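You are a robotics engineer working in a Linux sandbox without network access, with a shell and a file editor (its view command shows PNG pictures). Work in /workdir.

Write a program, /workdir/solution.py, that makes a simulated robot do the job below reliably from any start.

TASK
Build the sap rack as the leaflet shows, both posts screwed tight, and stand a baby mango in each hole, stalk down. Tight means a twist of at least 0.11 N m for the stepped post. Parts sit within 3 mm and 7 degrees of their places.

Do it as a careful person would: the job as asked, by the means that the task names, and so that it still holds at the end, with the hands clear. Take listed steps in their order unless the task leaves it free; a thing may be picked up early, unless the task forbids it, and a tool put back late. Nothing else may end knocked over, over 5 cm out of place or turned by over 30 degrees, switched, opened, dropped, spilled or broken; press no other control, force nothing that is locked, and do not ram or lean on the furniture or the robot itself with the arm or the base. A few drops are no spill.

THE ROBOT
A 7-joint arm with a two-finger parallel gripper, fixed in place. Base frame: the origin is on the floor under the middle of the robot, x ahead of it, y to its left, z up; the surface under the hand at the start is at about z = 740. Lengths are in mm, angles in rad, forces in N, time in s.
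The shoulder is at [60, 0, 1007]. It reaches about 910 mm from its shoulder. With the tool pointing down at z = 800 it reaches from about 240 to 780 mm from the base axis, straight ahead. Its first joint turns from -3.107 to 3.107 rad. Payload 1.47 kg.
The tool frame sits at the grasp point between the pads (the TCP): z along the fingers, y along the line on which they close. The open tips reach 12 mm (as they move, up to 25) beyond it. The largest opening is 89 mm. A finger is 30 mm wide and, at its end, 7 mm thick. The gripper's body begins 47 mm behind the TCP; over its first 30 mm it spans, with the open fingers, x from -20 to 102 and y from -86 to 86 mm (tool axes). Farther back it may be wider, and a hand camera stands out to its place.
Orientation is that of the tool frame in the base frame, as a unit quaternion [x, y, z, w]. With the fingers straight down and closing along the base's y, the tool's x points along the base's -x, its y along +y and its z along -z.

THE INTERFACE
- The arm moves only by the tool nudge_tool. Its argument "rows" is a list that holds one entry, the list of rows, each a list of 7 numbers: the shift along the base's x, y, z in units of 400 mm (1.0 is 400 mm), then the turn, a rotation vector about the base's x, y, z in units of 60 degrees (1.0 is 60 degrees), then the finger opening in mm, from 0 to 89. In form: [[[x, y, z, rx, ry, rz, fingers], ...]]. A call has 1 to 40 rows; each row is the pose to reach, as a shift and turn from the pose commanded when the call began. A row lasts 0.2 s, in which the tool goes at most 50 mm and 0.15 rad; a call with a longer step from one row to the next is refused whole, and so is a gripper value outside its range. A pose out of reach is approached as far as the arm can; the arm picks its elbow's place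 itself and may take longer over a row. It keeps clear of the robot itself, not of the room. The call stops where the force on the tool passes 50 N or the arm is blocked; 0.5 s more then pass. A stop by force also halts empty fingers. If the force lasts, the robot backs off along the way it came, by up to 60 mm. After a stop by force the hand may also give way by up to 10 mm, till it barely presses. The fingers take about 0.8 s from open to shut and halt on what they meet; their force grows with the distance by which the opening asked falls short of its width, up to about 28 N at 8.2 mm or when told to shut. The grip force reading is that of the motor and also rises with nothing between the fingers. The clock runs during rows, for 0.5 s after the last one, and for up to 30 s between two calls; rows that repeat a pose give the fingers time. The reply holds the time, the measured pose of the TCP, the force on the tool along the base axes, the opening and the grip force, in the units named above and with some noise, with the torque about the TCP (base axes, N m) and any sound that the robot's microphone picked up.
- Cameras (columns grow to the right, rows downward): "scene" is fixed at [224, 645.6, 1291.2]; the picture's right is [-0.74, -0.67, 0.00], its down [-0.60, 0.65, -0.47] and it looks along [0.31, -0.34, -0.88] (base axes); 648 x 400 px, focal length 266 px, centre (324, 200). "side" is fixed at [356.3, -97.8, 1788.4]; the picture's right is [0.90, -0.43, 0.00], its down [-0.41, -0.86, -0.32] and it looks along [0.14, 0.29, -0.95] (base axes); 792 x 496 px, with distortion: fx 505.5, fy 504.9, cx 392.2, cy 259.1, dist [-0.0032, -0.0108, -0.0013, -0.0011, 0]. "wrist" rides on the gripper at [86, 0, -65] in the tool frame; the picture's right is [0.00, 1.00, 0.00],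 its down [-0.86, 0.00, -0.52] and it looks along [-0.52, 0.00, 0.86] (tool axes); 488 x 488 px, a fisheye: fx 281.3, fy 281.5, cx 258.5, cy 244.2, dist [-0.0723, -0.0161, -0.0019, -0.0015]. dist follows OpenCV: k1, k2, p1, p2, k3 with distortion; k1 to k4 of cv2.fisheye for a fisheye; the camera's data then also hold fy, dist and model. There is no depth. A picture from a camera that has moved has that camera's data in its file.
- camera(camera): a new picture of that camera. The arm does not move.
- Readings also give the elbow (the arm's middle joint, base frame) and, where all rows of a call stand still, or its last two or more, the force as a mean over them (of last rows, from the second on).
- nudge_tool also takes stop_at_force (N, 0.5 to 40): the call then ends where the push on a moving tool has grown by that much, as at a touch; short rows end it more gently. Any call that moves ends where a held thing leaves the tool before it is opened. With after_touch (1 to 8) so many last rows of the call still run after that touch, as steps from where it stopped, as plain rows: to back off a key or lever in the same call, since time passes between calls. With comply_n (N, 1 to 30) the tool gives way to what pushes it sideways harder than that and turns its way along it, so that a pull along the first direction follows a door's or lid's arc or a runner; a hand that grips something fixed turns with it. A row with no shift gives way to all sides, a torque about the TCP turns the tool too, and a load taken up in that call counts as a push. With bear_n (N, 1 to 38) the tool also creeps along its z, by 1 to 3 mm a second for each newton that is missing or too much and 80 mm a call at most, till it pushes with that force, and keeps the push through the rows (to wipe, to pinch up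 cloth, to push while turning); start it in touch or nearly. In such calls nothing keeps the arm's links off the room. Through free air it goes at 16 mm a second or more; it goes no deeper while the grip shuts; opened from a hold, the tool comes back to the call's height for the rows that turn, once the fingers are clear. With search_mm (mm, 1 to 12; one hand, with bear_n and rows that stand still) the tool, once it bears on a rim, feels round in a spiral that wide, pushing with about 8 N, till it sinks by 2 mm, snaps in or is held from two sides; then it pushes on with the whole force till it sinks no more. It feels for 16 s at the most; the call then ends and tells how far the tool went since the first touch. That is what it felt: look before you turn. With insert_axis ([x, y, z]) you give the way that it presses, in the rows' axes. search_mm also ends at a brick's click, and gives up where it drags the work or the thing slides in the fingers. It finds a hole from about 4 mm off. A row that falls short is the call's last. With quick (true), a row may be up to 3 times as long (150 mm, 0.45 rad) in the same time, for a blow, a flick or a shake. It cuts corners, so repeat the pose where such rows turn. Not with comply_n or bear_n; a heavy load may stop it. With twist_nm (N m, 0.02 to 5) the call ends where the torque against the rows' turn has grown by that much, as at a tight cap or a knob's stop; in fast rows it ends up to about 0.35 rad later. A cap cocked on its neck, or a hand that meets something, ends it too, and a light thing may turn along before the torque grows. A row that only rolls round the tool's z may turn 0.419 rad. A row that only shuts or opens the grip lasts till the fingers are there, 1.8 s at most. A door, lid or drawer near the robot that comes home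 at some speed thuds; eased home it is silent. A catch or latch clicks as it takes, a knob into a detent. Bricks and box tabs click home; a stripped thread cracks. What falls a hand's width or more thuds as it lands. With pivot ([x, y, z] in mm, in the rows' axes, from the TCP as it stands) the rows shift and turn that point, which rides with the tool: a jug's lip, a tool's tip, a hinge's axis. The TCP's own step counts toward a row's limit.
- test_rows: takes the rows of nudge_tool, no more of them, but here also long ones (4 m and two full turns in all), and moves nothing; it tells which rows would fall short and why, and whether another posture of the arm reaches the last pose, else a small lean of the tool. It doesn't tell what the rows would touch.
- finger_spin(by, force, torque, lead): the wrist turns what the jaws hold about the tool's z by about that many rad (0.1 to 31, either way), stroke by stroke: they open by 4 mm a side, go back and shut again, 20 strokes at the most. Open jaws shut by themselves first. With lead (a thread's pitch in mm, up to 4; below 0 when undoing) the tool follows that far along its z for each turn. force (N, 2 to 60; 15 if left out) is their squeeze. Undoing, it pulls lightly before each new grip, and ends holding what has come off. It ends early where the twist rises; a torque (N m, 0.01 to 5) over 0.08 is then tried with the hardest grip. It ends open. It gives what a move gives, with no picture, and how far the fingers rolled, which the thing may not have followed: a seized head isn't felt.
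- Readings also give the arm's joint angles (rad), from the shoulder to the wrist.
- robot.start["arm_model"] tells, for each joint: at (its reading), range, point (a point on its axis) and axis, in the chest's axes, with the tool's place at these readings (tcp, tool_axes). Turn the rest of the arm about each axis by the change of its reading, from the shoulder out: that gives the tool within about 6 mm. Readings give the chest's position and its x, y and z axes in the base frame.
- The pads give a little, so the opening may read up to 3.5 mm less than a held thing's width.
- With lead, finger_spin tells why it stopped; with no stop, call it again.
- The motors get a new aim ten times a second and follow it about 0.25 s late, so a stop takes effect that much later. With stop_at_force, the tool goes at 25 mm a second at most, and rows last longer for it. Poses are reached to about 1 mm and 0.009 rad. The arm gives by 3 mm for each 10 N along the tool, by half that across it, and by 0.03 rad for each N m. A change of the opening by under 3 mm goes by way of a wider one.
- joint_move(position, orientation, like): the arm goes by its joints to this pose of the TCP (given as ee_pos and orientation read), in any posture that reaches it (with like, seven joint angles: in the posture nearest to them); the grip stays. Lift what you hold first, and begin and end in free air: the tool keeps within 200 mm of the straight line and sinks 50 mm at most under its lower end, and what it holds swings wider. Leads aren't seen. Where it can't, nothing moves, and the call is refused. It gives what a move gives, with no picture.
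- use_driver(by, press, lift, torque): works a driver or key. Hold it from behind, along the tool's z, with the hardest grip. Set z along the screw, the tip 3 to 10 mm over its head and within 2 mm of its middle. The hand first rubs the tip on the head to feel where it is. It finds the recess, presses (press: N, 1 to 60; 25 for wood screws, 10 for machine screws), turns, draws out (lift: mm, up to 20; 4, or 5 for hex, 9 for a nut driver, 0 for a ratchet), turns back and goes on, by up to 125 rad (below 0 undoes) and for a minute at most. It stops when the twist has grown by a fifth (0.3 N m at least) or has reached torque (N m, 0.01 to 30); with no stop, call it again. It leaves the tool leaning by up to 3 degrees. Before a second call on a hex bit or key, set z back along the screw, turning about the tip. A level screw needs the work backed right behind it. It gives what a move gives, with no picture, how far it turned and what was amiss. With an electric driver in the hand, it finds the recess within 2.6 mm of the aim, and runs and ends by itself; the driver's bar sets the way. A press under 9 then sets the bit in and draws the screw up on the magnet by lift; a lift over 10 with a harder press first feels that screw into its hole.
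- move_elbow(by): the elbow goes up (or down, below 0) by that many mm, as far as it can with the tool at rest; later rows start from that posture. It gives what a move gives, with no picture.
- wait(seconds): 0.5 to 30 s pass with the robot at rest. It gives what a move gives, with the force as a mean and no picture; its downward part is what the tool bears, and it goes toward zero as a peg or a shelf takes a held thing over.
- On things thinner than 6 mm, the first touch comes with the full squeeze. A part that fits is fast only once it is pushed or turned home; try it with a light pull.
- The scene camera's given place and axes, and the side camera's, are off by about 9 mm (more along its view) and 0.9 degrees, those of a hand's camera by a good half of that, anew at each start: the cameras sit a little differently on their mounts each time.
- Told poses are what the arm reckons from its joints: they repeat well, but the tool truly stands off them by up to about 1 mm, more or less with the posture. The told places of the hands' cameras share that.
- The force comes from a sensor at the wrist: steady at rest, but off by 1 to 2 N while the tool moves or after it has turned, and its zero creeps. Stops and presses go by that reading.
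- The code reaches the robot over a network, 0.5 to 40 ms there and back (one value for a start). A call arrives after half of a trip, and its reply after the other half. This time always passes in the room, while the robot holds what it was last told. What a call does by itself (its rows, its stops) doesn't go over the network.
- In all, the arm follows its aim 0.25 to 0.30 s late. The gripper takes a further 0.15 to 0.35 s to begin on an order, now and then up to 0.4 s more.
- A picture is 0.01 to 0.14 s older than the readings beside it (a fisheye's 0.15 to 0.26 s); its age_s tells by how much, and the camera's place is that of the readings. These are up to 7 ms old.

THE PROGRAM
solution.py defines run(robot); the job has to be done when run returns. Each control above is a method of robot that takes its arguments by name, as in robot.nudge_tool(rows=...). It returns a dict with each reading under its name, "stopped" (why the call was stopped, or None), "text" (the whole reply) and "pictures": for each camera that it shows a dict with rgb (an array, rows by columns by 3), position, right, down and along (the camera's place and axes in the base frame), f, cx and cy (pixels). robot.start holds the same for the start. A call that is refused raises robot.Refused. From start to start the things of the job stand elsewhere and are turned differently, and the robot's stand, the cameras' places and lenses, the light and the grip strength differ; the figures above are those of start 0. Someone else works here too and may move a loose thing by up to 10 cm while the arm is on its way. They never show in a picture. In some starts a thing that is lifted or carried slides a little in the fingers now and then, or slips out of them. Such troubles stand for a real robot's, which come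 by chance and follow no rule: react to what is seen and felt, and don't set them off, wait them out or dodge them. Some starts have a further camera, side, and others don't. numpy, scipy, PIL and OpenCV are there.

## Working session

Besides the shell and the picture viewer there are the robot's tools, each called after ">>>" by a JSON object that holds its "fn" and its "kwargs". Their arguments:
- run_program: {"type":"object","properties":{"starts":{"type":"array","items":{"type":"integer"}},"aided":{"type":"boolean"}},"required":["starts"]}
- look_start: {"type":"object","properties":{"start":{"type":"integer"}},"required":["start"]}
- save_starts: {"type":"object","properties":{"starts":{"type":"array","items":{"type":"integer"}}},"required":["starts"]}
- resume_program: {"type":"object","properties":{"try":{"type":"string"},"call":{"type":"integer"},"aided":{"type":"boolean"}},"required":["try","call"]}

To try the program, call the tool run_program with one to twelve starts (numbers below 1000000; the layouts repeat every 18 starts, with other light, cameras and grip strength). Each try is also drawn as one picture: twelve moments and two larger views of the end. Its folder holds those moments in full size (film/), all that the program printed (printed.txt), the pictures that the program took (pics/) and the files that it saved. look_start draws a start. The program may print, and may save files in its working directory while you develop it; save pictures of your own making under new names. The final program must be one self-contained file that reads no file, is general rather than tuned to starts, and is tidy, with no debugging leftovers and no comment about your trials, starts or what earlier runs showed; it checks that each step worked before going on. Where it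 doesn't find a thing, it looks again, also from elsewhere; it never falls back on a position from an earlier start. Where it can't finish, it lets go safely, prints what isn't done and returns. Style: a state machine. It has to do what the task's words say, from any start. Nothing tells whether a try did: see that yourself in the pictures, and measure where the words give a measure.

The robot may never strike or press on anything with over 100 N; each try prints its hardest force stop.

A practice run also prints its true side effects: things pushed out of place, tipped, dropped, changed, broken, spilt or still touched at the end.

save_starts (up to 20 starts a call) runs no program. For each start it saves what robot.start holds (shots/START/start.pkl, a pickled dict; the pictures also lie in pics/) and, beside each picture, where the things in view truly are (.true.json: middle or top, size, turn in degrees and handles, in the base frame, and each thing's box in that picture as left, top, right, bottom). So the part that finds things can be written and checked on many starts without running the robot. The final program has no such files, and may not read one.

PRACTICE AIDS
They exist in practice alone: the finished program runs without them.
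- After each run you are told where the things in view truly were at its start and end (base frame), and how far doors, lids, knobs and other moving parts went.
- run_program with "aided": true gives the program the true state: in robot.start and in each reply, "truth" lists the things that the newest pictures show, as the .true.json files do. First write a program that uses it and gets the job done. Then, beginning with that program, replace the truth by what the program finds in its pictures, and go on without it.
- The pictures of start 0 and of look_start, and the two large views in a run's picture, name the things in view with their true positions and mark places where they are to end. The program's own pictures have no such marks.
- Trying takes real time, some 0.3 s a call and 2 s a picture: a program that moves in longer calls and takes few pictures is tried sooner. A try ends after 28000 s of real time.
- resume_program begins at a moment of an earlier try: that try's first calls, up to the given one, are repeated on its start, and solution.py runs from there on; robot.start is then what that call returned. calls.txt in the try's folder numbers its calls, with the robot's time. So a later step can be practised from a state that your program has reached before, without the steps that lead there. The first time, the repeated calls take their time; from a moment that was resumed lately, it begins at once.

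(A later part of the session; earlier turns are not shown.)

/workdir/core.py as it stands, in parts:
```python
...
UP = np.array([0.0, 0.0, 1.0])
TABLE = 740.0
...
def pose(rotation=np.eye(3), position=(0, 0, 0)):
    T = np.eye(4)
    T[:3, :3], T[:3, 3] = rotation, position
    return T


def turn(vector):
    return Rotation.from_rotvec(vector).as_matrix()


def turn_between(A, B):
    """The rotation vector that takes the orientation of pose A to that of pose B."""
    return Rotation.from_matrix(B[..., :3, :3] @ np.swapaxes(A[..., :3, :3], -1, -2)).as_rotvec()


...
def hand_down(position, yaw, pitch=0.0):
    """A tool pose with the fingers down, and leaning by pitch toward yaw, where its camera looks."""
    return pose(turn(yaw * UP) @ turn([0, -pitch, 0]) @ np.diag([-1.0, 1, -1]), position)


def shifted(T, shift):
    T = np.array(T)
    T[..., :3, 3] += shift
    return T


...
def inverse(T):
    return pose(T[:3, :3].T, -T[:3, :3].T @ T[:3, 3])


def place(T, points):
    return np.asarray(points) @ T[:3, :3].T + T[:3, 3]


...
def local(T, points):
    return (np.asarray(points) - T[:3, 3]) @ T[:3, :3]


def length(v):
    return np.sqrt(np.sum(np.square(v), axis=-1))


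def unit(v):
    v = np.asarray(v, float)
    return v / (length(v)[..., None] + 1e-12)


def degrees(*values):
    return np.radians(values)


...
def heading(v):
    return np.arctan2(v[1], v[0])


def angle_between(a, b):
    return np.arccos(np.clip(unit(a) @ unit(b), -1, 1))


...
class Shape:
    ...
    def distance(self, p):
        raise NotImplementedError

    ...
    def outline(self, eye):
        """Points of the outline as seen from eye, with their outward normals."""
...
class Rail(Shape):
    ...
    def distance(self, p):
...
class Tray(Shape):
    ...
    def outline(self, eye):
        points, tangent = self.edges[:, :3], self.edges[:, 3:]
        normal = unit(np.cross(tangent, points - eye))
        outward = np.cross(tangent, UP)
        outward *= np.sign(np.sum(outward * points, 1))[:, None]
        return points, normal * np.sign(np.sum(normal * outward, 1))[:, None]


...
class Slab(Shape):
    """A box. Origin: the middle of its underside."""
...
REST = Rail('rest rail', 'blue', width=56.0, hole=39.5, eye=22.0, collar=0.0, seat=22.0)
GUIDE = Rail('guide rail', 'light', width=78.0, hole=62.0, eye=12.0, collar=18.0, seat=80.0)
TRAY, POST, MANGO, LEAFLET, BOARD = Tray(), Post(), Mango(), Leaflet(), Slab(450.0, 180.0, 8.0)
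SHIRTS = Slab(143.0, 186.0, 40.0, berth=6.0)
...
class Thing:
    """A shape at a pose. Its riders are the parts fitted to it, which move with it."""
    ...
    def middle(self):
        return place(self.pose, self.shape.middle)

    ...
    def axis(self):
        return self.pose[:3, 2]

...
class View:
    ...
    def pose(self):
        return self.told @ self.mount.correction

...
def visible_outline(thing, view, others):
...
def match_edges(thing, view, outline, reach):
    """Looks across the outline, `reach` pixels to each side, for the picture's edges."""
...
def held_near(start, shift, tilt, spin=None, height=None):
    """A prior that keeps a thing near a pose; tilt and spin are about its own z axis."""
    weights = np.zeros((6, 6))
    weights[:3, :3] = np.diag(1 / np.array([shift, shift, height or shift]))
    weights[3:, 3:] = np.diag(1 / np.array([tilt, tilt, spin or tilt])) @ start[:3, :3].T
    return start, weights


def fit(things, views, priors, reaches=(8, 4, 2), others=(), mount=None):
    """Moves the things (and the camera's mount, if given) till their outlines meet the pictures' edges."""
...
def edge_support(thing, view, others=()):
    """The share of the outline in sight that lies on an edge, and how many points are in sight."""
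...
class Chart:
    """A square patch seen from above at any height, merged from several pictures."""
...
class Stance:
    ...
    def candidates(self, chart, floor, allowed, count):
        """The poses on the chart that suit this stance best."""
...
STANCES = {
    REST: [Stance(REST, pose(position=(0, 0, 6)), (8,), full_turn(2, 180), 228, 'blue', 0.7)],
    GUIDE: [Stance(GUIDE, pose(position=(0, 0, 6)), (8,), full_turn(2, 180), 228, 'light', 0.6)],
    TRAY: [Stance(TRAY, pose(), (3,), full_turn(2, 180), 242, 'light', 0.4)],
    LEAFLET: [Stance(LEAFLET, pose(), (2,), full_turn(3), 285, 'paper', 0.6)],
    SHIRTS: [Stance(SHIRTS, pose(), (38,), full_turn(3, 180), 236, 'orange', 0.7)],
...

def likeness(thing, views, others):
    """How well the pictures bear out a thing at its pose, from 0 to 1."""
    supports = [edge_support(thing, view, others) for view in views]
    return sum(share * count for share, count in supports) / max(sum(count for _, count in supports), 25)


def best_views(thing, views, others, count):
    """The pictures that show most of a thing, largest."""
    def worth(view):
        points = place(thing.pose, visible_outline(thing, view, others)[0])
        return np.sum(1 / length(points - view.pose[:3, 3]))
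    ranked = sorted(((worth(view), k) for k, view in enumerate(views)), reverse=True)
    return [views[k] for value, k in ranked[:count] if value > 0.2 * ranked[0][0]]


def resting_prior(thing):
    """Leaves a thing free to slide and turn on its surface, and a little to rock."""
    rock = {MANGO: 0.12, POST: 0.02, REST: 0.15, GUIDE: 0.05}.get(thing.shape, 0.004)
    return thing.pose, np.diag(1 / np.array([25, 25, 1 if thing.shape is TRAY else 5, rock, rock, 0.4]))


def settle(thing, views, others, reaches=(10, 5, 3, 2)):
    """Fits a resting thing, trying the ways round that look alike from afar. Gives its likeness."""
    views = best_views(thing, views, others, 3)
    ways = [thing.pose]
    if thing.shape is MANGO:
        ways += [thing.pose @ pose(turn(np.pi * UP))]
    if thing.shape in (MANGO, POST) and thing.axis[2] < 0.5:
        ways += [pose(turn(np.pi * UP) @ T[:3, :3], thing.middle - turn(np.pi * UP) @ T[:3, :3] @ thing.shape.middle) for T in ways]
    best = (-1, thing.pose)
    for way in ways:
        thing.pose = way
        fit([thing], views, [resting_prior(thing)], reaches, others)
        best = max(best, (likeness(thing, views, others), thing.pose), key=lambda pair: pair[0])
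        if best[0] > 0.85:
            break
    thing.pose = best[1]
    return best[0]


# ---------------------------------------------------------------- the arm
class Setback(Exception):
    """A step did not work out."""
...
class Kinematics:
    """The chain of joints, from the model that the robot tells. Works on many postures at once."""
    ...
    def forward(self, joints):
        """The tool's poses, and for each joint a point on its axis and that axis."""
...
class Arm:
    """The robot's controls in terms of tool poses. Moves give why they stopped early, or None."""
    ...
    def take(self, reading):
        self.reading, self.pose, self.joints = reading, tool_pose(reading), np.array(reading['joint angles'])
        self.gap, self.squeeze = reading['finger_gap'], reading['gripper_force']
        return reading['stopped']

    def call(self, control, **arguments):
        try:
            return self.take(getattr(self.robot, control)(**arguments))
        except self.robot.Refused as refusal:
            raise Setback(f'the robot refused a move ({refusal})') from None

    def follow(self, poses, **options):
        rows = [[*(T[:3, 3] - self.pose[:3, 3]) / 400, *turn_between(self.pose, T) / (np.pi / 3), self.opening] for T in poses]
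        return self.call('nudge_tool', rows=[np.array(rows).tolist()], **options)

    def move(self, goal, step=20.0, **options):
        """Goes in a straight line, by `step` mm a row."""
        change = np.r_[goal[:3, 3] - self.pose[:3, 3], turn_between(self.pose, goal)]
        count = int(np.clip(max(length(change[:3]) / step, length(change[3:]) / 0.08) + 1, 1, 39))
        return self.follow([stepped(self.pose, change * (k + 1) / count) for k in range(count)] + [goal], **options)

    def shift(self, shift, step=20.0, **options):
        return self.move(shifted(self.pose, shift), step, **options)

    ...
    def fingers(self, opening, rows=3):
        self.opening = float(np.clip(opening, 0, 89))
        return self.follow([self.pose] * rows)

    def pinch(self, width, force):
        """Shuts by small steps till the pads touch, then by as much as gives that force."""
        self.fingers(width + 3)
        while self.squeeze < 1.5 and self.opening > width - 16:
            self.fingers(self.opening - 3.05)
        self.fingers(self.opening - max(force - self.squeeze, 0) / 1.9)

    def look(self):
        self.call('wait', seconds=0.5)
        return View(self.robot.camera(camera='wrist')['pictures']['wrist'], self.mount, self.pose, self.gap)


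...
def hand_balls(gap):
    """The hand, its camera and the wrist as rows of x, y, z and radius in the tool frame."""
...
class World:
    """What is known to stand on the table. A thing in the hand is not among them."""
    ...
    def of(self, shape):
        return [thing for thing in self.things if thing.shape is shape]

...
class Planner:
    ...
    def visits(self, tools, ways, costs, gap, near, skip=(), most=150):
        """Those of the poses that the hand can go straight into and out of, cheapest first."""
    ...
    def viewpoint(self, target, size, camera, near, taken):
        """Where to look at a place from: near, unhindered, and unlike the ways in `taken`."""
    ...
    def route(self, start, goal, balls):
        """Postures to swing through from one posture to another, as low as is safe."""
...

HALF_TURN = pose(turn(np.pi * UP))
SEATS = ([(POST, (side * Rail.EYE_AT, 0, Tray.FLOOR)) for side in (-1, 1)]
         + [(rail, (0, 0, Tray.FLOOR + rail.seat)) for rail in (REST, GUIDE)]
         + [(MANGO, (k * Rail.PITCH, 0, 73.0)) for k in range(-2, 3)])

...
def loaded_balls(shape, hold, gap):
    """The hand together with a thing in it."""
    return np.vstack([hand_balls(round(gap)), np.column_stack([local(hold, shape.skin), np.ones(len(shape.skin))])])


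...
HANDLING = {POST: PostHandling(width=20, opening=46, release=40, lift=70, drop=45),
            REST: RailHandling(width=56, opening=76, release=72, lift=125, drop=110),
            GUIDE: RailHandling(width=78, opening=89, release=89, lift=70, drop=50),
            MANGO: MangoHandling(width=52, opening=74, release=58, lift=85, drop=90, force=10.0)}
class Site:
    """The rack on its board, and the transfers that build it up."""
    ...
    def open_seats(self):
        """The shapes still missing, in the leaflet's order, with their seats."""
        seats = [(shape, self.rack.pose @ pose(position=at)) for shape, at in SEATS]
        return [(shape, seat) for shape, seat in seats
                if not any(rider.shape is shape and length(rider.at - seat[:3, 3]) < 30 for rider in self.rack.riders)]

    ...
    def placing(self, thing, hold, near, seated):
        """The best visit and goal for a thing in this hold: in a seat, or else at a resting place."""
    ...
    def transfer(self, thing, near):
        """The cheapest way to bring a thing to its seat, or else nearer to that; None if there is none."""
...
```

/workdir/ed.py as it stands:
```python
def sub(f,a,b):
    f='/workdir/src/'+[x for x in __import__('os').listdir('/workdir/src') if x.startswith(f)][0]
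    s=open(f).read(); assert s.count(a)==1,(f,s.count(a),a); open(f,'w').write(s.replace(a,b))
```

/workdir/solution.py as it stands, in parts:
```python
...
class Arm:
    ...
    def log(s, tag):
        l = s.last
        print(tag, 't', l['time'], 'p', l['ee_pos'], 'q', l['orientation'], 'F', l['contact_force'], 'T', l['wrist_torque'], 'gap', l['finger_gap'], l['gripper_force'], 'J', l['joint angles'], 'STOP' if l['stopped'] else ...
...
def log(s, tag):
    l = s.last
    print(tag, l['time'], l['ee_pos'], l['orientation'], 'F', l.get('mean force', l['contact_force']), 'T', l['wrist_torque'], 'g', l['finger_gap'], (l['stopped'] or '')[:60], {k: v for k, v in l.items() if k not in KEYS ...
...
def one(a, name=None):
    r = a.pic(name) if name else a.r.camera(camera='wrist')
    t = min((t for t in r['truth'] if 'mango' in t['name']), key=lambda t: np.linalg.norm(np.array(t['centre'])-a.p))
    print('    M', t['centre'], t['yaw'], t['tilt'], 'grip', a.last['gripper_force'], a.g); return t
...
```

```bash
cd /workdir; python3 - <<'EOF'
s=open('src/d_find.py').read(); a=s.index("def likeness(")
s=s[:a]+'''def likeness(thing, views, others):
    """How well the pictures bear out a thing at its pose, from 0 to 1."""
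    supports = [edge_support(thing, view, others) for view in views]
    return sum(share * count for share, count in supports) / max(sum(count for _, count in supports), 25)


def is_green(thing, view):
    colours, seen = view.plan(view.rgb, place(thing.pose, 0.6 * thing.shape.skin))
    red, green, blue = np.log(np.median(colours[seen], 0) + 0.035) if seen.any() else np.zeros(3)
    return green > red + 0.08 and green > blue - 0.15


def best_views(thing, views, others, count):
    """The pictures that show most of a thing, largest."""
    def worth(view):
        points = place(thing.pose, visible_outline(thing, view, others)[0])
        return np.sum(1 / length(points - view.pose[:3, 3]))
    ranked = sorted(((worth(view), k) for k, view in enumerate(views)), reverse=True)
    return [views[k] for value, k in ranked[:count] if value > 0.2 * ranked[0][0]]


def resting_prior(thing):
    """Leaves a thing free to slide and turn on its surface, and a little to rock."""
    rock = {MANGO: 0.15, POST: 0.02, REST: 0.15, GUIDE: 0.05}.get(thing.shape, 0.002)
    return thing.pose, np.diag(1 / np.array([25, 25, 1 if thing.shape is TRAY else 5, rock, rock, 0.4]))


def misfit(thing, views, others):
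    """The outline's mean distance from the pictures' edges in mm, with missing edges counted as far."""
    outlines = [(view, visible_outline(thing, view, others)) for view in views]
    matches = [match_edges(thing, view, outline, 4) for view, outline in outlines if len(outline[0]) > 3]
    errors = [np.where(m.strength > 0.06, np.minimum(np.abs(m.offset) / length(m.slope), 2), 2) for m in matches]
    return np.concatenate(errors).mean() if errors else 2.0


def settle(thing, views, others, reaches=(10, 5, 3, 2)):
    """Fits a resting thing, trying the ways round that look alike from afar. Gives its likeness."""
    views = best_views(thing, views, others, 3)
    ways = [thing.pose]
    if thing.shape is MANGO:
        ways += [thing.pose @ HALF_TURN]
    if thing.shape in (MANGO, POST) and abs(thing.axis[2]) < 0.5:
        across = turn(np.pi * unit(UP - thing.axis * thing.axis[2]))
        ways += [pose(across @ T[:3, :3], thing.middle - across @ T[:3, :3] @ thing.shape.middle) for T in ways]
    fitted = []
    for way in ways:
        thing.pose = way
        fit([thing], views, [resting_prior(thing)], reaches, others)
        fitted.append((misfit(thing, views, others) if len(ways) > 1 else 0, thing.pose))
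    thing.pose = min(fitted, key=lambda pair: pair[0])[1]
    resting = -7 < place(thing.pose, thing.shape.skin)[:, 2].min() - TABLE < 125
    coloured = thing.shape is not MANGO or bool(views) and is_green(thing, views[0])
    thing.likeness = likeness(thing, views, others) * resting * coloured
    return thing.likeness


def discover(shape, chart, allowed, others, count, least):
    """Up to `count` new things of a shape on the chart's allowed part, the likeliest first."""
    suspects = []
    for stance in STANCES[shape]:
        for score, thing in stance.candidates(chart, TABLE + (0 if shape in (LEAFLET, SHIRTS) else 6), allowed, count + 3):
            if settle(thing, chart.views, others) > least:
                suspects.append((thing.likeness + 0.5 * score, thing))
    found = []
    for _, thing in sorted(suspects, key=lambda pair: -pair[0]):
        core = place(thing.pose, (thing.shape.skin + thing.shape.middle) / 2)
        if not any(np.mean(other.distance(core) < 0) > 0.15 for other in found + [o for o in others if o.shape is not BOARD]):
            found.append(thing)
    return found[:count]
'''
open('src/d_find.py','w').write(s)
from ed import sub
sub('g',"HALF_TURN = pose(turn(np.pi * UP))\n","")
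sub('a',"def turn_between(","HALF_TURN = pose(turn(np.pi * UP))\n\n\ndef turn_between(")
EOF
cat > src/h_job.py <<'EOF'


# ---------------------------------------------------------------- the job

class Job:
    """The state machine. Each state does one step, checks it and returns the next state."""
    MOST_SETBACKS, MOST_ROUNDS, SURE = 25, 45, 0.6

    def __init__(self, robot):
        self.arm, self.world = Arm(robot), World()
        self.kinematics = Kinematics(robot.start)
        self.planner = Planner(self.kinematics, self.world)
        self.fixtures = [Thing(Slab(65, 65, 330), pose(position=[*self.kinematics.shoulder[:2], TABLE]))]
        self.fixtures += [Thing(Slab(40, 40, 90), pose(position=picture['position'] - 30 * UP))
                          for name, picture in robot.start['pictures'].items() if name != 'wrist']
        self.site = self.thing = self.plan = self.goal = None
        self.hold = None            # while a thing is in the hand, the tool's pose in its frame
        self.way_out = None         # while the hand is down among things, the pose that it came from
        self.views = []
        self.setbacks = self.rounds = self.surveys = self.searches = 0

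    def run(self):
        state = self.survey
        while state:
            try:
                state = state()
            except Setback as setback:
                print(f'Setback: {setback}.')
                self.setbacks += 1
                self.planner.whim += 1.5
                state = self.recover if self.setbacks < self.MOST_SETBACKS else self.give_up if state != self.give_up else None

    # ------------------------------------------------------------ moving and looking

    def travel(self, visit):
        gap = round(self.arm.gap)
        balls = hand_balls(gap) if self.hold is None else loaded_balls(self.thing.shape, self.hold, gap)
        for joints in self.planner.route(self.arm.joints, visit.joints, balls):
            self.expect(self.arm.swing(self.kinematics.forward(joints[None])[0][0], joints))

    def expect(self, stopped):
        if stopped:
            raise Setback(f'a move ended early ({stopped})')

    def look_from(self, tools):
        """Pictures from those of the poses that the hand can take."""
        views = []
        for tool in tools:
            for visit in self.planner.visits(tool[None], np.zeros(3), np.zeros(1), 89, self.arm.joints):
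                self.travel(visit)
                views.append(self.arm.look())
        return views

    def look_at(self, targets, size):
        """A picture of each place, each from another side."""
        views = []
        for target in targets:
            taken = [view.pose[:3, 3] - target for view in views]
            self.travel(self.planner.viewpoint(target, size, self.arm.camera, self.arm.joints, taken))
            views.append(self.arm.look())
        return views

    def back_out(self):
        if self.way_out is not None:
            goal, self.way_out = self.way_out, None
            self.expect(self.arm.shift(goal[:3, 3] - self.arm.pose[:3, 3], step=12))

    def follow_rack(self, views, extra=()):
        """Fits the rack anew, as it is loose and may have shifted."""
        rack = self.site.rack
        fit([rack], views, [held_near(rack.pose, 3, 0.001, 0.01, 0.3)], (6, 3, 2), self.world.things + list(extra))

    def loose(self, shape):
        return [thing for thing in self.world.of(shape) if thing not in self.site.rack.riders]

    def missing(self, shape):
        return sum(kind is shape for kind, _ in self.site.open_seats()) - len(self.loose(shape))

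    def take_stock(self, views, centre, half, shapes, least):
        """Adds to the world the parts of these shapes that are still missing and show in the pictures."""
        chart = Chart(views, centre, half, 3)
        allowed = (length(chart.xy - self.kinematics.shoulder[:2]) < 950) & (length(chart.xy - self.kinematics.shoulder[:2]) > 200)
        for shape in shapes:
            if self.missing(shape) > 0:
                taken = np.zeros_like(allowed)
                for thing in self.world.things:
                    if thing.shape in (shape, LEAFLET):
                        taken |= thing.distance(np.dstack([chart.xy, np.full(allowed.shape, thing.middle[2] + 1)])) < 5
                self.world.things += discover(shape, chart, allowed & ~taken, self.world.things, self.missing(shape), least)

    # ------------------------------------------------------------ states: finding things

    def survey(self):
        """Sweeps the table from high above for the tray and the rails."""
        self.surveys += 1
        if self.surveys > 3:
            return self.give_up
        shoulder, height = self.kinematics.shoulder * [1, 1, 0], TABLE + 340
        self.site, self.world.things = None, self.fixtures + [Thing(Slab(1200, 1200, 275), pose(position=TABLE * UP))]
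        self.arm.opening = 89.0
        self.expect(self.arm.shift(max(height - self.arm.pose[2, 3], 0) * UP))
        bearings = degrees(-55, -20, 15, 50, 85) if self.surveys == 1 else degrees(*range(-130, 140, 32))
        bearings = bearings[::-1] if self.arm.pose[1, 3] > shoulder[1] else bearings
        self.views = self.look_from([hand_down(shoulder + turn(a * UP) @ [400, 0, height], a + np.pi, -0.5) for a in bearings])
        chart = Chart(self.views, shoulder, 950, 5)
        allowed = length(chart.xy - shoulder[:2]) < 850
        found = [STANCES[shape][0].candidates(chart, TABLE + 8, allowed, 1) for shape in (TRAY, REST, GUIDE)]
        if not all(found):
            return self.survey
        rack, *rails = [candidates[0][1] for candidates in found]
        if local(rack.pose, shoulder)[1] > 0:
            rack.pose = rack.pose @ HALF_TURN
        self.site = Site(self.planner, rack)
        unseen = Thing(Slab(340, 100, 270), self.site.board.pose @ pose(position=(0, 305, 0)))
        self.world.things = self.fixtures + [rack, *rails, unseen]
        return self.calibrate

    def calibrate(self):
        """Finds how the camera really sits on the hand, from near views of the rails and the tray."""
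        rack, things = self.site.rack, self.world.of(REST) + self.world.of(GUIDE) + [self.site.rack]
        stands = [((-60, -10, 182), 0, 0), ((-100, 20, 172), -np.pi / 2, -0.7), ((0, -30, 192), -np.pi / 2, 0),
                  ((100, 20, 172), -np.pi / 2, -0.7), ((60, -10, 182), np.pi, 0)]
        views = self.look_from([rack.pose @ hand_down(*stand) for stand in stands])
        fit(things[:2], views, [held_near(rail.pose, 30, 0.15) for rail in things[:2]], (16, 12, 8, 4, 2), mount=self.arm.mount)
        settle(rack, views, (), (12, 8, 4))
        fit(things, views + self.views, [resting_prior(thing) for thing in things], (3, 2, 2), mount=self.arm.mount)
        if len(views) < 4 or min(likeness(thing, views, ()) for thing in things) < self.SURE:
            self.arm.mount.correction = pose()
            return self.survey
        self.arm.mount.known = True
        self.views += views
        return self.map_out

    def map_out(self):
        """Finds what must be kept clear of, and the posts and the mangoes."""
        self.site = Site(self.planner, self.site.rack)
        board, unseen = self.site.board, self.world.things.pop()
        chart = Chart(self.views, board.at, 800, 5)
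        x, y, _ = np.moveaxis(local(board.pose, np.dstack([chart.xy, chart.xy[..., 0] * 0])), -1, 0)
        leaflet = discover(LEAFLET, chart, (y > BOARD.half[1] - 10) & (np.abs(x) < 500), [], 1, 0.75)
        shirts = discover(SHIRTS, chart, np.abs(x) > BOARD.half[0] + 80, [], 1, 0.3)
        beyond = Thing(Slab(1000, 150, 400), board.pose @ pose(position=(0, 600, 0)))
        self.world.things += [board, beyond] + (leaflet or [unseen]) + shirts
        self.take_stock(self.views, board.at, 660, (MANGO, POST), 0.5)
        return self.search if self.missing(MANGO) > 0 or self.missing(POST) > 0 else self.choose

    def search(self):
        """Looks all round the rack for parts that are missing, from other sides each time."""
        self.searches += 1
        spots = [(420, -80), (360, 200), (0, 150), (-360, 200), (-450, -60), (0, -120)]
        views = []
        for x, y in spots if self.searches % 2 else spots[::-1]:
            try:
                views += self.look_at([place(self.site.board.pose, (x, y, 20))], 230)
            except Setback:
                continue
        self.take_stock(views, self.site.board.at, 720, (REST, GUIDE, MANGO, POST), 0.5)
        return self.choose

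    def choose(self):
        """Takes the leaflet's next step, with the part that is easiest to bring there."""
        self.rounds += 1
        seats = self.site.open_seats()
        if not seats:
            return self.inspect
        loose = sorted(self.loose(seats[0][0]), key=lambda thing: length(thing.at - self.kinematics.shoulder))
        if self.rounds > self.MOST_ROUNDS or not loose and self.searches > 5:
            return self.give_up
        if not loose:
            return self.search
        costs = {}
        for thing in loose:
            plan = self.site.transfer(thing, self.arm.joints)
            costs[thing] = (plan.cost if plan else 60) + 6 * thing.setbacks
            if costs[thing] < 8:
                break
        self.thing = min(costs, key=costs.get)
        return self.locate

    def locate(self):
        """Looks closely at the chosen part, and round about it if it is not where it was."""
        thing, others = self.thing, self.world.things
        self.arm.opening = 89.0
        self.arm.fingers(89, rows=1)
        self.views = self.look_at([thing.middle] * 2, thing.shape.size)
        was = thing.middle
        if settle(thing, self.views, others) < self.SURE:
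            self.world.things.remove(thing)
            self.take_stock(self.views, was, thing.shape.size + 220, (thing.shape,), self.SURE)
            return self.choose
        self.plan = self.site.transfer(thing, self.arm.joints)
        if not self.plan:
            raise Setback(f'the {thing.shape.name} cannot be reached')
        return self.grasp

    # ------------------------------------------------------------ states: taking and carrying

    def grasp(self):
        """Goes down to the part, making sure on the way that it is still there, and grips it."""
        thing, plan, handling = self.thing, self.plan, HANDLING[self.thing.shape]
        self.arm.fingers(plan.opening, rows=1)
        self.travel(plan.pick)
        self.way_out = plan.pick.hover
        for share in (0.55, 0):
            self.views.append(self.arm.look())
            fit([thing], self.views, [resting_prior(thing)], (3, 2), self.world.things)
            if likeness(thing, self.views[-1:], self.world.things) < 0.75 * self.SURE:
                raise Setback(f'the {thing.shape.name} is not where it was')
            tool = pose(plan.pick.tool[:3, :3], place(thing.pose, plan.hold[:3, 3]))
            self.expect(self.arm.move(shifted(tool, share * plan.pick.way), step=8 if share else 3, stop_at_force=5))
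        if handling.force:
            self.arm.pinch(handling.width + 2 if plan.pull is None else plan.opening - 6, handling.force)
        else:
            self.arm.fingers(0, rows=4)
        self.world.things.remove(thing)
        self.hold, thing.came_from = inverse(thing.pose) @ self.arm.pose, thing.at
        if not self.grips():
            raise Setback(f'the fingers missed the {thing.shape.name}')
        if plan.pull is not None:
            return self.haul
        self.back_out()
        return self.carry

    def grips(self):
        return self.arm.squeeze > 2.5 and self.arm.gap > 0.6 * HANDLING[self.thing.shape].width

    def haul(self):
        """Draws a far part nearer along the table."""
        pull = self.plan.pull
        self.way_out = shifted(self.way_out, pull)
        self.arm.shift(pull[2] * UP, step=4)
        self.arm.shift(pull * [1, 1, 0], step=5, stop_at_force=5)
        self.arm.shift(-pull[2] * UP, step=1.5, stop_at_force=2.5)
        self.let_go(self.plan.opening)
        return self.locate

    def see_in_hand(self):
        """Measures how the part sits in the fingers now. Gives the picture."""
        thing, view = self.thing, self.arm.look()
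        expected = view.tool @ inverse(self.hold)
        fitted = []
        for slide, swing in [(0, 0), (0, 0.25), (0, -0.25), (12, 0), (0, 0.55), (0, -0.55)] if self.grips() else []:
            thing.pose = shifted(view.tool @ pose(turn([0, swing, 0])) @ inverse(self.hold), -slide * UP)
            weights = np.diag(1 / np.array([6, 1, 6, 0.02, 0.15, 0.02])) @ np.kron(np.eye(2), view.tool[:3, :3].T)
            fit([thing], [view], [(thing.pose, weights)], (14, 7, 4, 3), self.world.things)
            fitted.append((likeness(thing, [view], self.world.things), thing.pose))
            if fitted[-1][0] > 0.8:
                break
        thing.likeness, thing.pose = max(fitted, key=lambda pair: pair[0], default=(0, expected))
        if thing.likeness < 0.7 * self.SURE:
            thing.pose = expected
            raise Setback(f'the {thing.shape.name} is not seen in the fingers')
        self.hold = inverse(thing.pose) @ view.tool
        return view

    def carry(self):
        """Brings the part over its goal, planning anew if it has slid in the fingers."""
        thing = self.thing
        self.see_in_hand()
        for _ in range(3):
            planned = self.hold
            options = [self.site.placing(thing, planned, self.arm.joints, seated) for seated in (True, False)]
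            if not any(options):
                break
            visit, self.goal = min(filter(None, options), key=lambda option: option[0].cost)
            self.travel(visit)
            view = self.see_in_hand()
            if length(planned[:3, 3] - self.hold[:3, 3]) < 2.5 and length(turn_between(planned, self.hold)) < 0.07:
                self.aim(view, visit.way)
                return self.set_down if self.goal.seat is None else {POST: self.screw, MANGO: self.stand}.get(thing.shape, self.slip_on)
        raise Setback(f'the {thing.shape.name} cannot be brought to its place')

    def aim(self, view, way):
        """Sets the part right above its goal, going by the picture."""
        rack = self.site.rack
        on_rack = inverse(rack.pose) @ self.goal.pose
        if self.goal.seat is not None:
            fit([rack], [view], [held_near(rack.pose, 0.3, 0.0005, 0.001, 0.2)], (3, 2), self.world.things + [self.thing])
        self.goal.pose = rack.pose @ on_rack
        self.expect(self.arm.move(shifted(self.goal.pose, way) @ self.hold, step=5))
        self.way_out = self.arm.pose

    # ------------------------------------------------------------ states: putting parts in

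    def above_goal(self):
        return (self.arm.pose @ inverse(self.hold))[2, 3] - self.goal.pose[2, 3]

    def lower(self, free, beyond=4.0):
        """Goes down to `free` mm above the goal, then slowly on till the part touches."""
        if not self.arm.shift((free - self.above_goal()) * UP, step=5, stop_at_force=4):
            self.arm.shift(-(self.above_goal() + beyond) * UP, step=1.6, stop_at_force=2.5)
        if not self.grips():
            raise Setback(f'the {self.thing.shape.name} slipped out')

    def let_go(self, opening):
        self.thing.pose = self.arm.pose @ inverse(self.hold)
        self.world.things.append(self.thing)
        self.hold = None
        self.arm.fingers(opening, rows=4)
        self.back_out()

    def set_down(self):
        """Rests the part where it is easier to take up again."""
        self.lower(8)
        self.let_go(HANDLING[self.thing.shape].opening)
        return self.locate

    def screw(self):
        """Feels the post onto its stud and screws it tight."""
        self.lower(16, beyond=0)
        if self.above_goal() > 6:
            self.arm.follow([self.arm.pose] * 3, bear_n=6, search_mm=5)
        if not 0.5 < self.above_goal() < 6:
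            raise Setback('the post did not find its stud')
        self.thing.pose = self.arm.pose @ inverse(self.hold)
        centred = hand_down(place(self.thing.pose, (0, 0, 70)), heading(-self.arm.pose[:3, 0]))
        self.arm.fingers(32)
        self.arm.move(centred, step=3)
        self.hold = inverse(self.thing.pose) @ self.arm.pose
        self.way_out = shifted(centred, 60 * UP)
        tight = any('torque' in (self.arm.call('finger_spin', by=25, force=20, torque=0.2, lead=1.0) or '') for _ in range(4))
        self.let_go(HANDLING[POST].release)
        if not tight:
            raise Setback('the post did not come tight')
        return self.check

    def slip_on(self):
        """Lowers a rail over the posts, feeling round if an eye lands on one."""
        self.lower(HANDLING[self.thing.shape].drop - 24)
        for _ in range(3):
            if self.above_goal() < 3:
                self.let_go(HANDLING[self.thing.shape].release)
                return self.check
            before = self.above_goal()
            self.arm.follow([self.arm.pose] * 3, bear_n=4, search_mm=3)
            if self.above_goal() > before - 1.5:
                break
            self.lower(self.above_goal())
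        raise Setback(f'the {self.thing.shape.name} did not go down over the posts')

    def stand(self):
        """Lowers a mango into its hole as far as the fingers can go, and lets it slide home."""
        self.lower(12, beyond=0)
        if self.above_goal() > 4:
            raise Setback('the mango met something on its way into the hole')
        self.let_go(self.arm.gap + 7)
        self.thing.pose = pose(self.thing.pose[:3, :3], self.goal.seat[:3, 3])
        return self.check

    # ------------------------------------------------------------ states: checking and ending

    def in_place(self, thing, seat):
        return length(thing.at - seat[:3, 3]) < 3 and angle_between(thing.axis, seat[:3, 2]) < np.radians(5)

    def check(self):
        """Looks whether the part sits in its place, and where the rack is now."""
        thing, rack = self.thing, self.site.rack
        seat = inverse(rack.pose) @ self.goal.seat
        self.arm.fingers(89, rows=1)
        ends = [place(rack.pose, (x, 0, 40)) for x in sorted((-150, 150), key=lambda x: abs(x - seat[0, 3]))]
        self.views = self.look_at([thing.middle] * 2 if thing.shape is MANGO else ends, 150)
        self.follow_rack(self.views)
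        seat = rack.pose @ seat
        fit([thing], self.views, [held_near(thing.pose, 5, 0.1, 0.3)], (8, 4, 2), self.world.things)
        if likeness(thing, self.views, self.world.things) < self.SURE or not self.in_place(thing, seat):
            raise Setback(f'the {thing.shape.name} does not sit right')
        if thing.shape is not MANGO:
            thing.pose = seat
        rack.riders.append(thing)
        self.follow_rack(self.views)
        self.planner.whim = 0.0
        return self.choose

    def inspect(self):
        print('The sap rack is built, with a mango standing in each hole.')
        return None

    def recover(self):
        """Gets the hand clear after a setback, and takes the work up again."""
        if self.thing:
            self.thing.setbacks += 1
        if self.hold is not None and not self.grips():
            self.let_go(HANDLING[self.thing.shape].opening)
        self.back_out()
        if self.hold is not None:
            return self.carry
        return self.choose if self.arm.mount.known else self.survey

    def give_up(self):
        missing = [shape.name for shape, _ in self.site.open_seats()] if self.site else ['everything']
        print('Not done. Still to be put in place:', ', '.join(missing))
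        return None


def run(robot):
    Job(robot).run()
EOF
cat > hooks.py <<'EOF'


# ================================================================ development hooks
import time as _time, pickle as _pickle, builtins as _b, traceback as _tb
np.set_printoptions(precision=1, suppress=True, linewidth=200)
_f = open('log.txt', 'a'); _N = {'calls': 0, 'pics': 0, 'truth': [], 'job': None}
def note(*a): _b.print(*a, file=_f, flush=True)
def print(*a): note('PRINT', *a); _b.print(*[str(x)[:110] for x in a])
def _tr(thing):
    c = {REST: (0, 0, 9), GUIDE: (0, 0, 9), TRAY: (0, 0, 8), POST: (0, 0, 51), LEAFLET: (0, 96.5, 132.5)}.get(thing.shape, (0, 0, 0))
    c = place(thing.pose, c); name = {LEAFLET: 'sap rack leaflet'}.get(thing.shape, thing.shape.name)
    k = 2 if thing.shape in (POST, MANGO) else 0; d = thing.pose[:3, k] * (-1 if thing.shape is MANGO else 1)
    s = f'{name[-6:]} {c} y{np.degrees(heading(d)):.1f} e{np.degrees(np.arcsin(d[2])):.1f} lk{thing.likeness:.2f}'
    T = [t for t in _N['truth'] if t['name'] == name]
    if T:
        t = min(T, key=lambda t: length(t['centre'] - c))
        s += f" | err {c - t['centre']} true y{t['yaw']:.0f} t{t['tilt']}"
    return s
class _Robot:
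    def __init__(s, r): s.r, s.start, s.Refused = r, r.start, r.Refused
    def __getattr__(s, name):
        def f(**k):
            _N['calls'] += 1; o = {a: b for a, b in k.items() if a not in ('rows', 'like', 'position', 'orientation', 'camera', 'seconds')}
            try: r = getattr(s.r, name)(**k)
            except s.Refused as e: note(f'  #{_N["calls"]} {name} REFUSED', e, k if name == 'joint_move' else ''); raise
            if r.get('truth'): _N['truth'] = r['truth']
            if name == 'camera':
                _N['pics'] += 1; j = _N['job']; c = dict(r['pictures']['wrist']); c['rgb'] = cv2.imencode('.png', c['rgb'])[1]
                _pickle.dump(dict(cam=c, tool=j.arm.pose, gap=j.arm.gap, mount=j.arm.mount.correction, truth=r.get('truth'), hold=j.hold, thing=j.thing and (j.thing.shape.name, j.thing.pose),
                    things=[(t.shape.name, t.pose) for t in j.world.things]), open(f'p{_N["pics"]:03d}.pkl', 'wb'))
                note(f'  #{_N["calls"]} pic {_N["pics"]}')
            elif name != 'wait':
                x = {a: b for a, b in r.items() if a not in _KEYS and not a.startswith('stopped')}
                like = f' dq{np.abs(np.array(k["like"]) - r["joint angles"]).max():.2f} J{np.array(r["joint angles"])}' if name == 'joint_move' else ''
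                note(f'  #{_N["calls"]} {name[:6]} t{r["time"]:.0f} {np.array(r["ee_pos"])} F{np.array(r.get("mean force", r["contact_force"]))} g{r["finger_gap"]}/{r["gripper_force"]}{like}', o or '', r['stopped'] or '', x or '')
            return r
        return f
_KEYS = ['stopped', 'text', 'time', 'ee_pos', 'orientation', 'contact_force', 'wrist_torque', 'finger_gap', 'gripper_force', 'joint angles', 'elbow', 'chest position', 'chest axes', 'pictures', 'truth', 'mean force', "joints allow a turn about the tool's z of"]
def _wrap(name):
    f = getattr(Job, name)
    def g(self, *a, **k):
        t0 = _time.process_time()
        if name not in ('see_in_hand', 'aim'): note(f'== {name} after #{_N["calls"]}')
        try: return f(self, *a, **k)
        finally:
            if name in ('survey', 'calibrate', 'map_out', 'search'):
                note('   mount', self.arm.mount.correction[:3, 3], np.degrees(turn_between(pose(), self.arm.mount.correction)))
                for t in self.world.things:
                    if t.shape.name != 'slab' or t.shape is SHIRTS: note('   ', _tr(t))
            elif name in ('locate', 'see_in_hand', 'check', 'grasp', 'straighten'):
                note(f'   >{name}', _tr(self.thing))
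                if name == 'locate' and self.plan: note(f'   plan cost {self.plan.cost:.1f} slant {np.degrees(np.arccos(-self.plan.hold[2, 2])):.0f} roll {np.degrees(np.arcsin(self.plan.pick.tool[2, 1])):.0f} cam {self.plan.hold[2, 0] < 0} pull {self.plan.pull}')
                if name == 'see_in_hand' and self.hold is not None: X = inverse(self.hold); note('   inhand', X[:3, 3], np.degrees(turn_between(inverse(self.plan.hold), X)))
                if name == 'check': note('   >rack', _tr(self.site.rack), 'local', local(self.site.rack.pose, self.thing.at), np.degrees(self.thing.axis[:2]))
            elif name == 'aim': note('   goal', self.goal.pose[:3, 3], _tr(self.site.rack))
            if _time.process_time() - t0 > 8: note(f'   cpu {_time.process_time() - t0:.0f}s')
    setattr(Job, name, g)
for _n in 'survey calibrate map_out search choose locate grasp haul see_in_hand carry aim set_down screw slip_on stand check inspect recover give_up straighten put_back refind_rack'.split():
    if hasattr(Job, _n): _wrap(_n)
def run(robot):
    j = _N['job'] = Job(_Robot(robot))
    try: j.run()
    except Exception: note(_tb.format_exc()); _b.print('CRASH', _tb.format_exc()[-400:])
    note('END', _N['calls'], 'calls', _N['pics'], 'pics', j.setbacks, 'setbacks', f'cpu {_time.process_time():.0f}')
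EOF
cat > build.sh <<'EOF'
#!/bin/bash
cd /workdir; cat src/[a-z]_*.py > core.py; cat core.py hooks.py > solution.py; python3 -c "import core"
EOF
./build.sh
```

```text
(no output)
```

>>> {"fn": "run_program", "kwargs": {"starts": [0], "aided": true}}

```text
start 0: the program ran to its end; ended at 329 s after 209 calls; force stops 1, the hardest at 58 N; side effects: shirt pile was pushed out of place; rack post1 is still touched; picture: runs/014_start0/film.png
truly, at the start (base frame, mm): rest rail middle [428.0, 202.0, 765.0], turned -45.0 degrees; guide rail middle [601.0, 375.0, 765.0], turned -45.0 degrees; baby mango middle [353.0, 604.0, 771.0], turned -37.0 degrees; baby mango middle [233.0, 555.0, 771.0], turned 50.0 degrees; baby mango middle [201.0, 432.0, 771.0], turned 127.0 degrees; baby mango middle [824.0, 121.0, 771.0], turned 140.0 degrees; baby mango middle [686.0, -25.0, 771.0], turned -57.0 degrees; stepped post middle [460.0, 656.0, 791.0], turned 76.0 degrees; stepped post middle [734.0, 109.0, 799.0], turned -45.0 degrees; drip tray middle [509.0, 283.0, 756.0], turned -45.0 degrees; sap rack board middle [509.0, 283.0, 749.0], turned -45.0 degrees
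truly, at the end (base frame, mm): rest rail middle [346.0, 284.0, 765.0], turned -45.0 degrees; guide rail middle [519.0, 453.0, 765.0], turned -46.0 degrees; baby mango middle [275.0, 689.0, 771.0], turned -38.0 degrees; baby mango middle [154.0, 640.0, 771.0], turned 49.0 degrees; baby mango middle [124.0, 521.0, 772.0], turned 127.0 degrees; baby mango middle [735.0, 199.0, 771.0], turned 139.0 degrees; baby mango middle [596.0, 50.0, 772.0], turned -60.0 degrees; stepped post middle [679.0, 209.0, 761.0], turned 14.0 degrees; stepped post middle [549.0, 261.0, 842.0], turned -70.0 degrees; sap rack board middle [429.0, 361.0, 749.0], turned -46.0 degrees; drip tray middle [405.0, 404.0, 777.0], turned -44.0 degrees; sap rack leaflet middle [744.0, 534.0, 873.0], turned -36.0 degrees
Setback: the stepped post does not sit right.
Setback: a move ended early (the force on the tool passed its limit at 58 N (the readings are from after the s
Setback: a move ended early (the held thing left the tool; the commanded pose is now the measured one).
Setback: the stepped post is not seen in the fingers.
Setback: the stepped post is not seen in the fingers.
Setback: the stepped post is not seen in the fingers.
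Setback: the stepped post is not seen in the fingers.
Setback: the stepped post is not seen in the fingers.
Setback: the stepped post is not seen in the fingers.
Setback: the stepped post is not seen in the fingers.
Setback: the stepped post is not seen in the fingers.
Setback: the stepped post is not seen in the fingers.
Setback: the stepped post is not seen in the fingers.
Setback: the stepped post is not seen in the fingers.
Setback: the stepped post is not seen in the fingers.
Setback: the stepped post is not seen in the fingers.
Setback: the stepped post is not seen in the fingers.
Setback: the stepped post is not seen in the fingers.
Setback: the stepped post is not seen in the fingers.
Setback: the stepped post is not seen in the fingers.
Setback: the stepped post is not seen in the fingers.
Setback: the stepped post is not seen in the fingers.
Setback: the stepped post is not seen in the fingers.
Setback: the stepped post is not seen in the fingers.
Setback: the stepped post is not seen in the fingers.
Not done. Still to be put in place: stepped post, stepped post, rest rail, guide rail, baby mango, baby mango, baby mango, baby mango, baby mango
```

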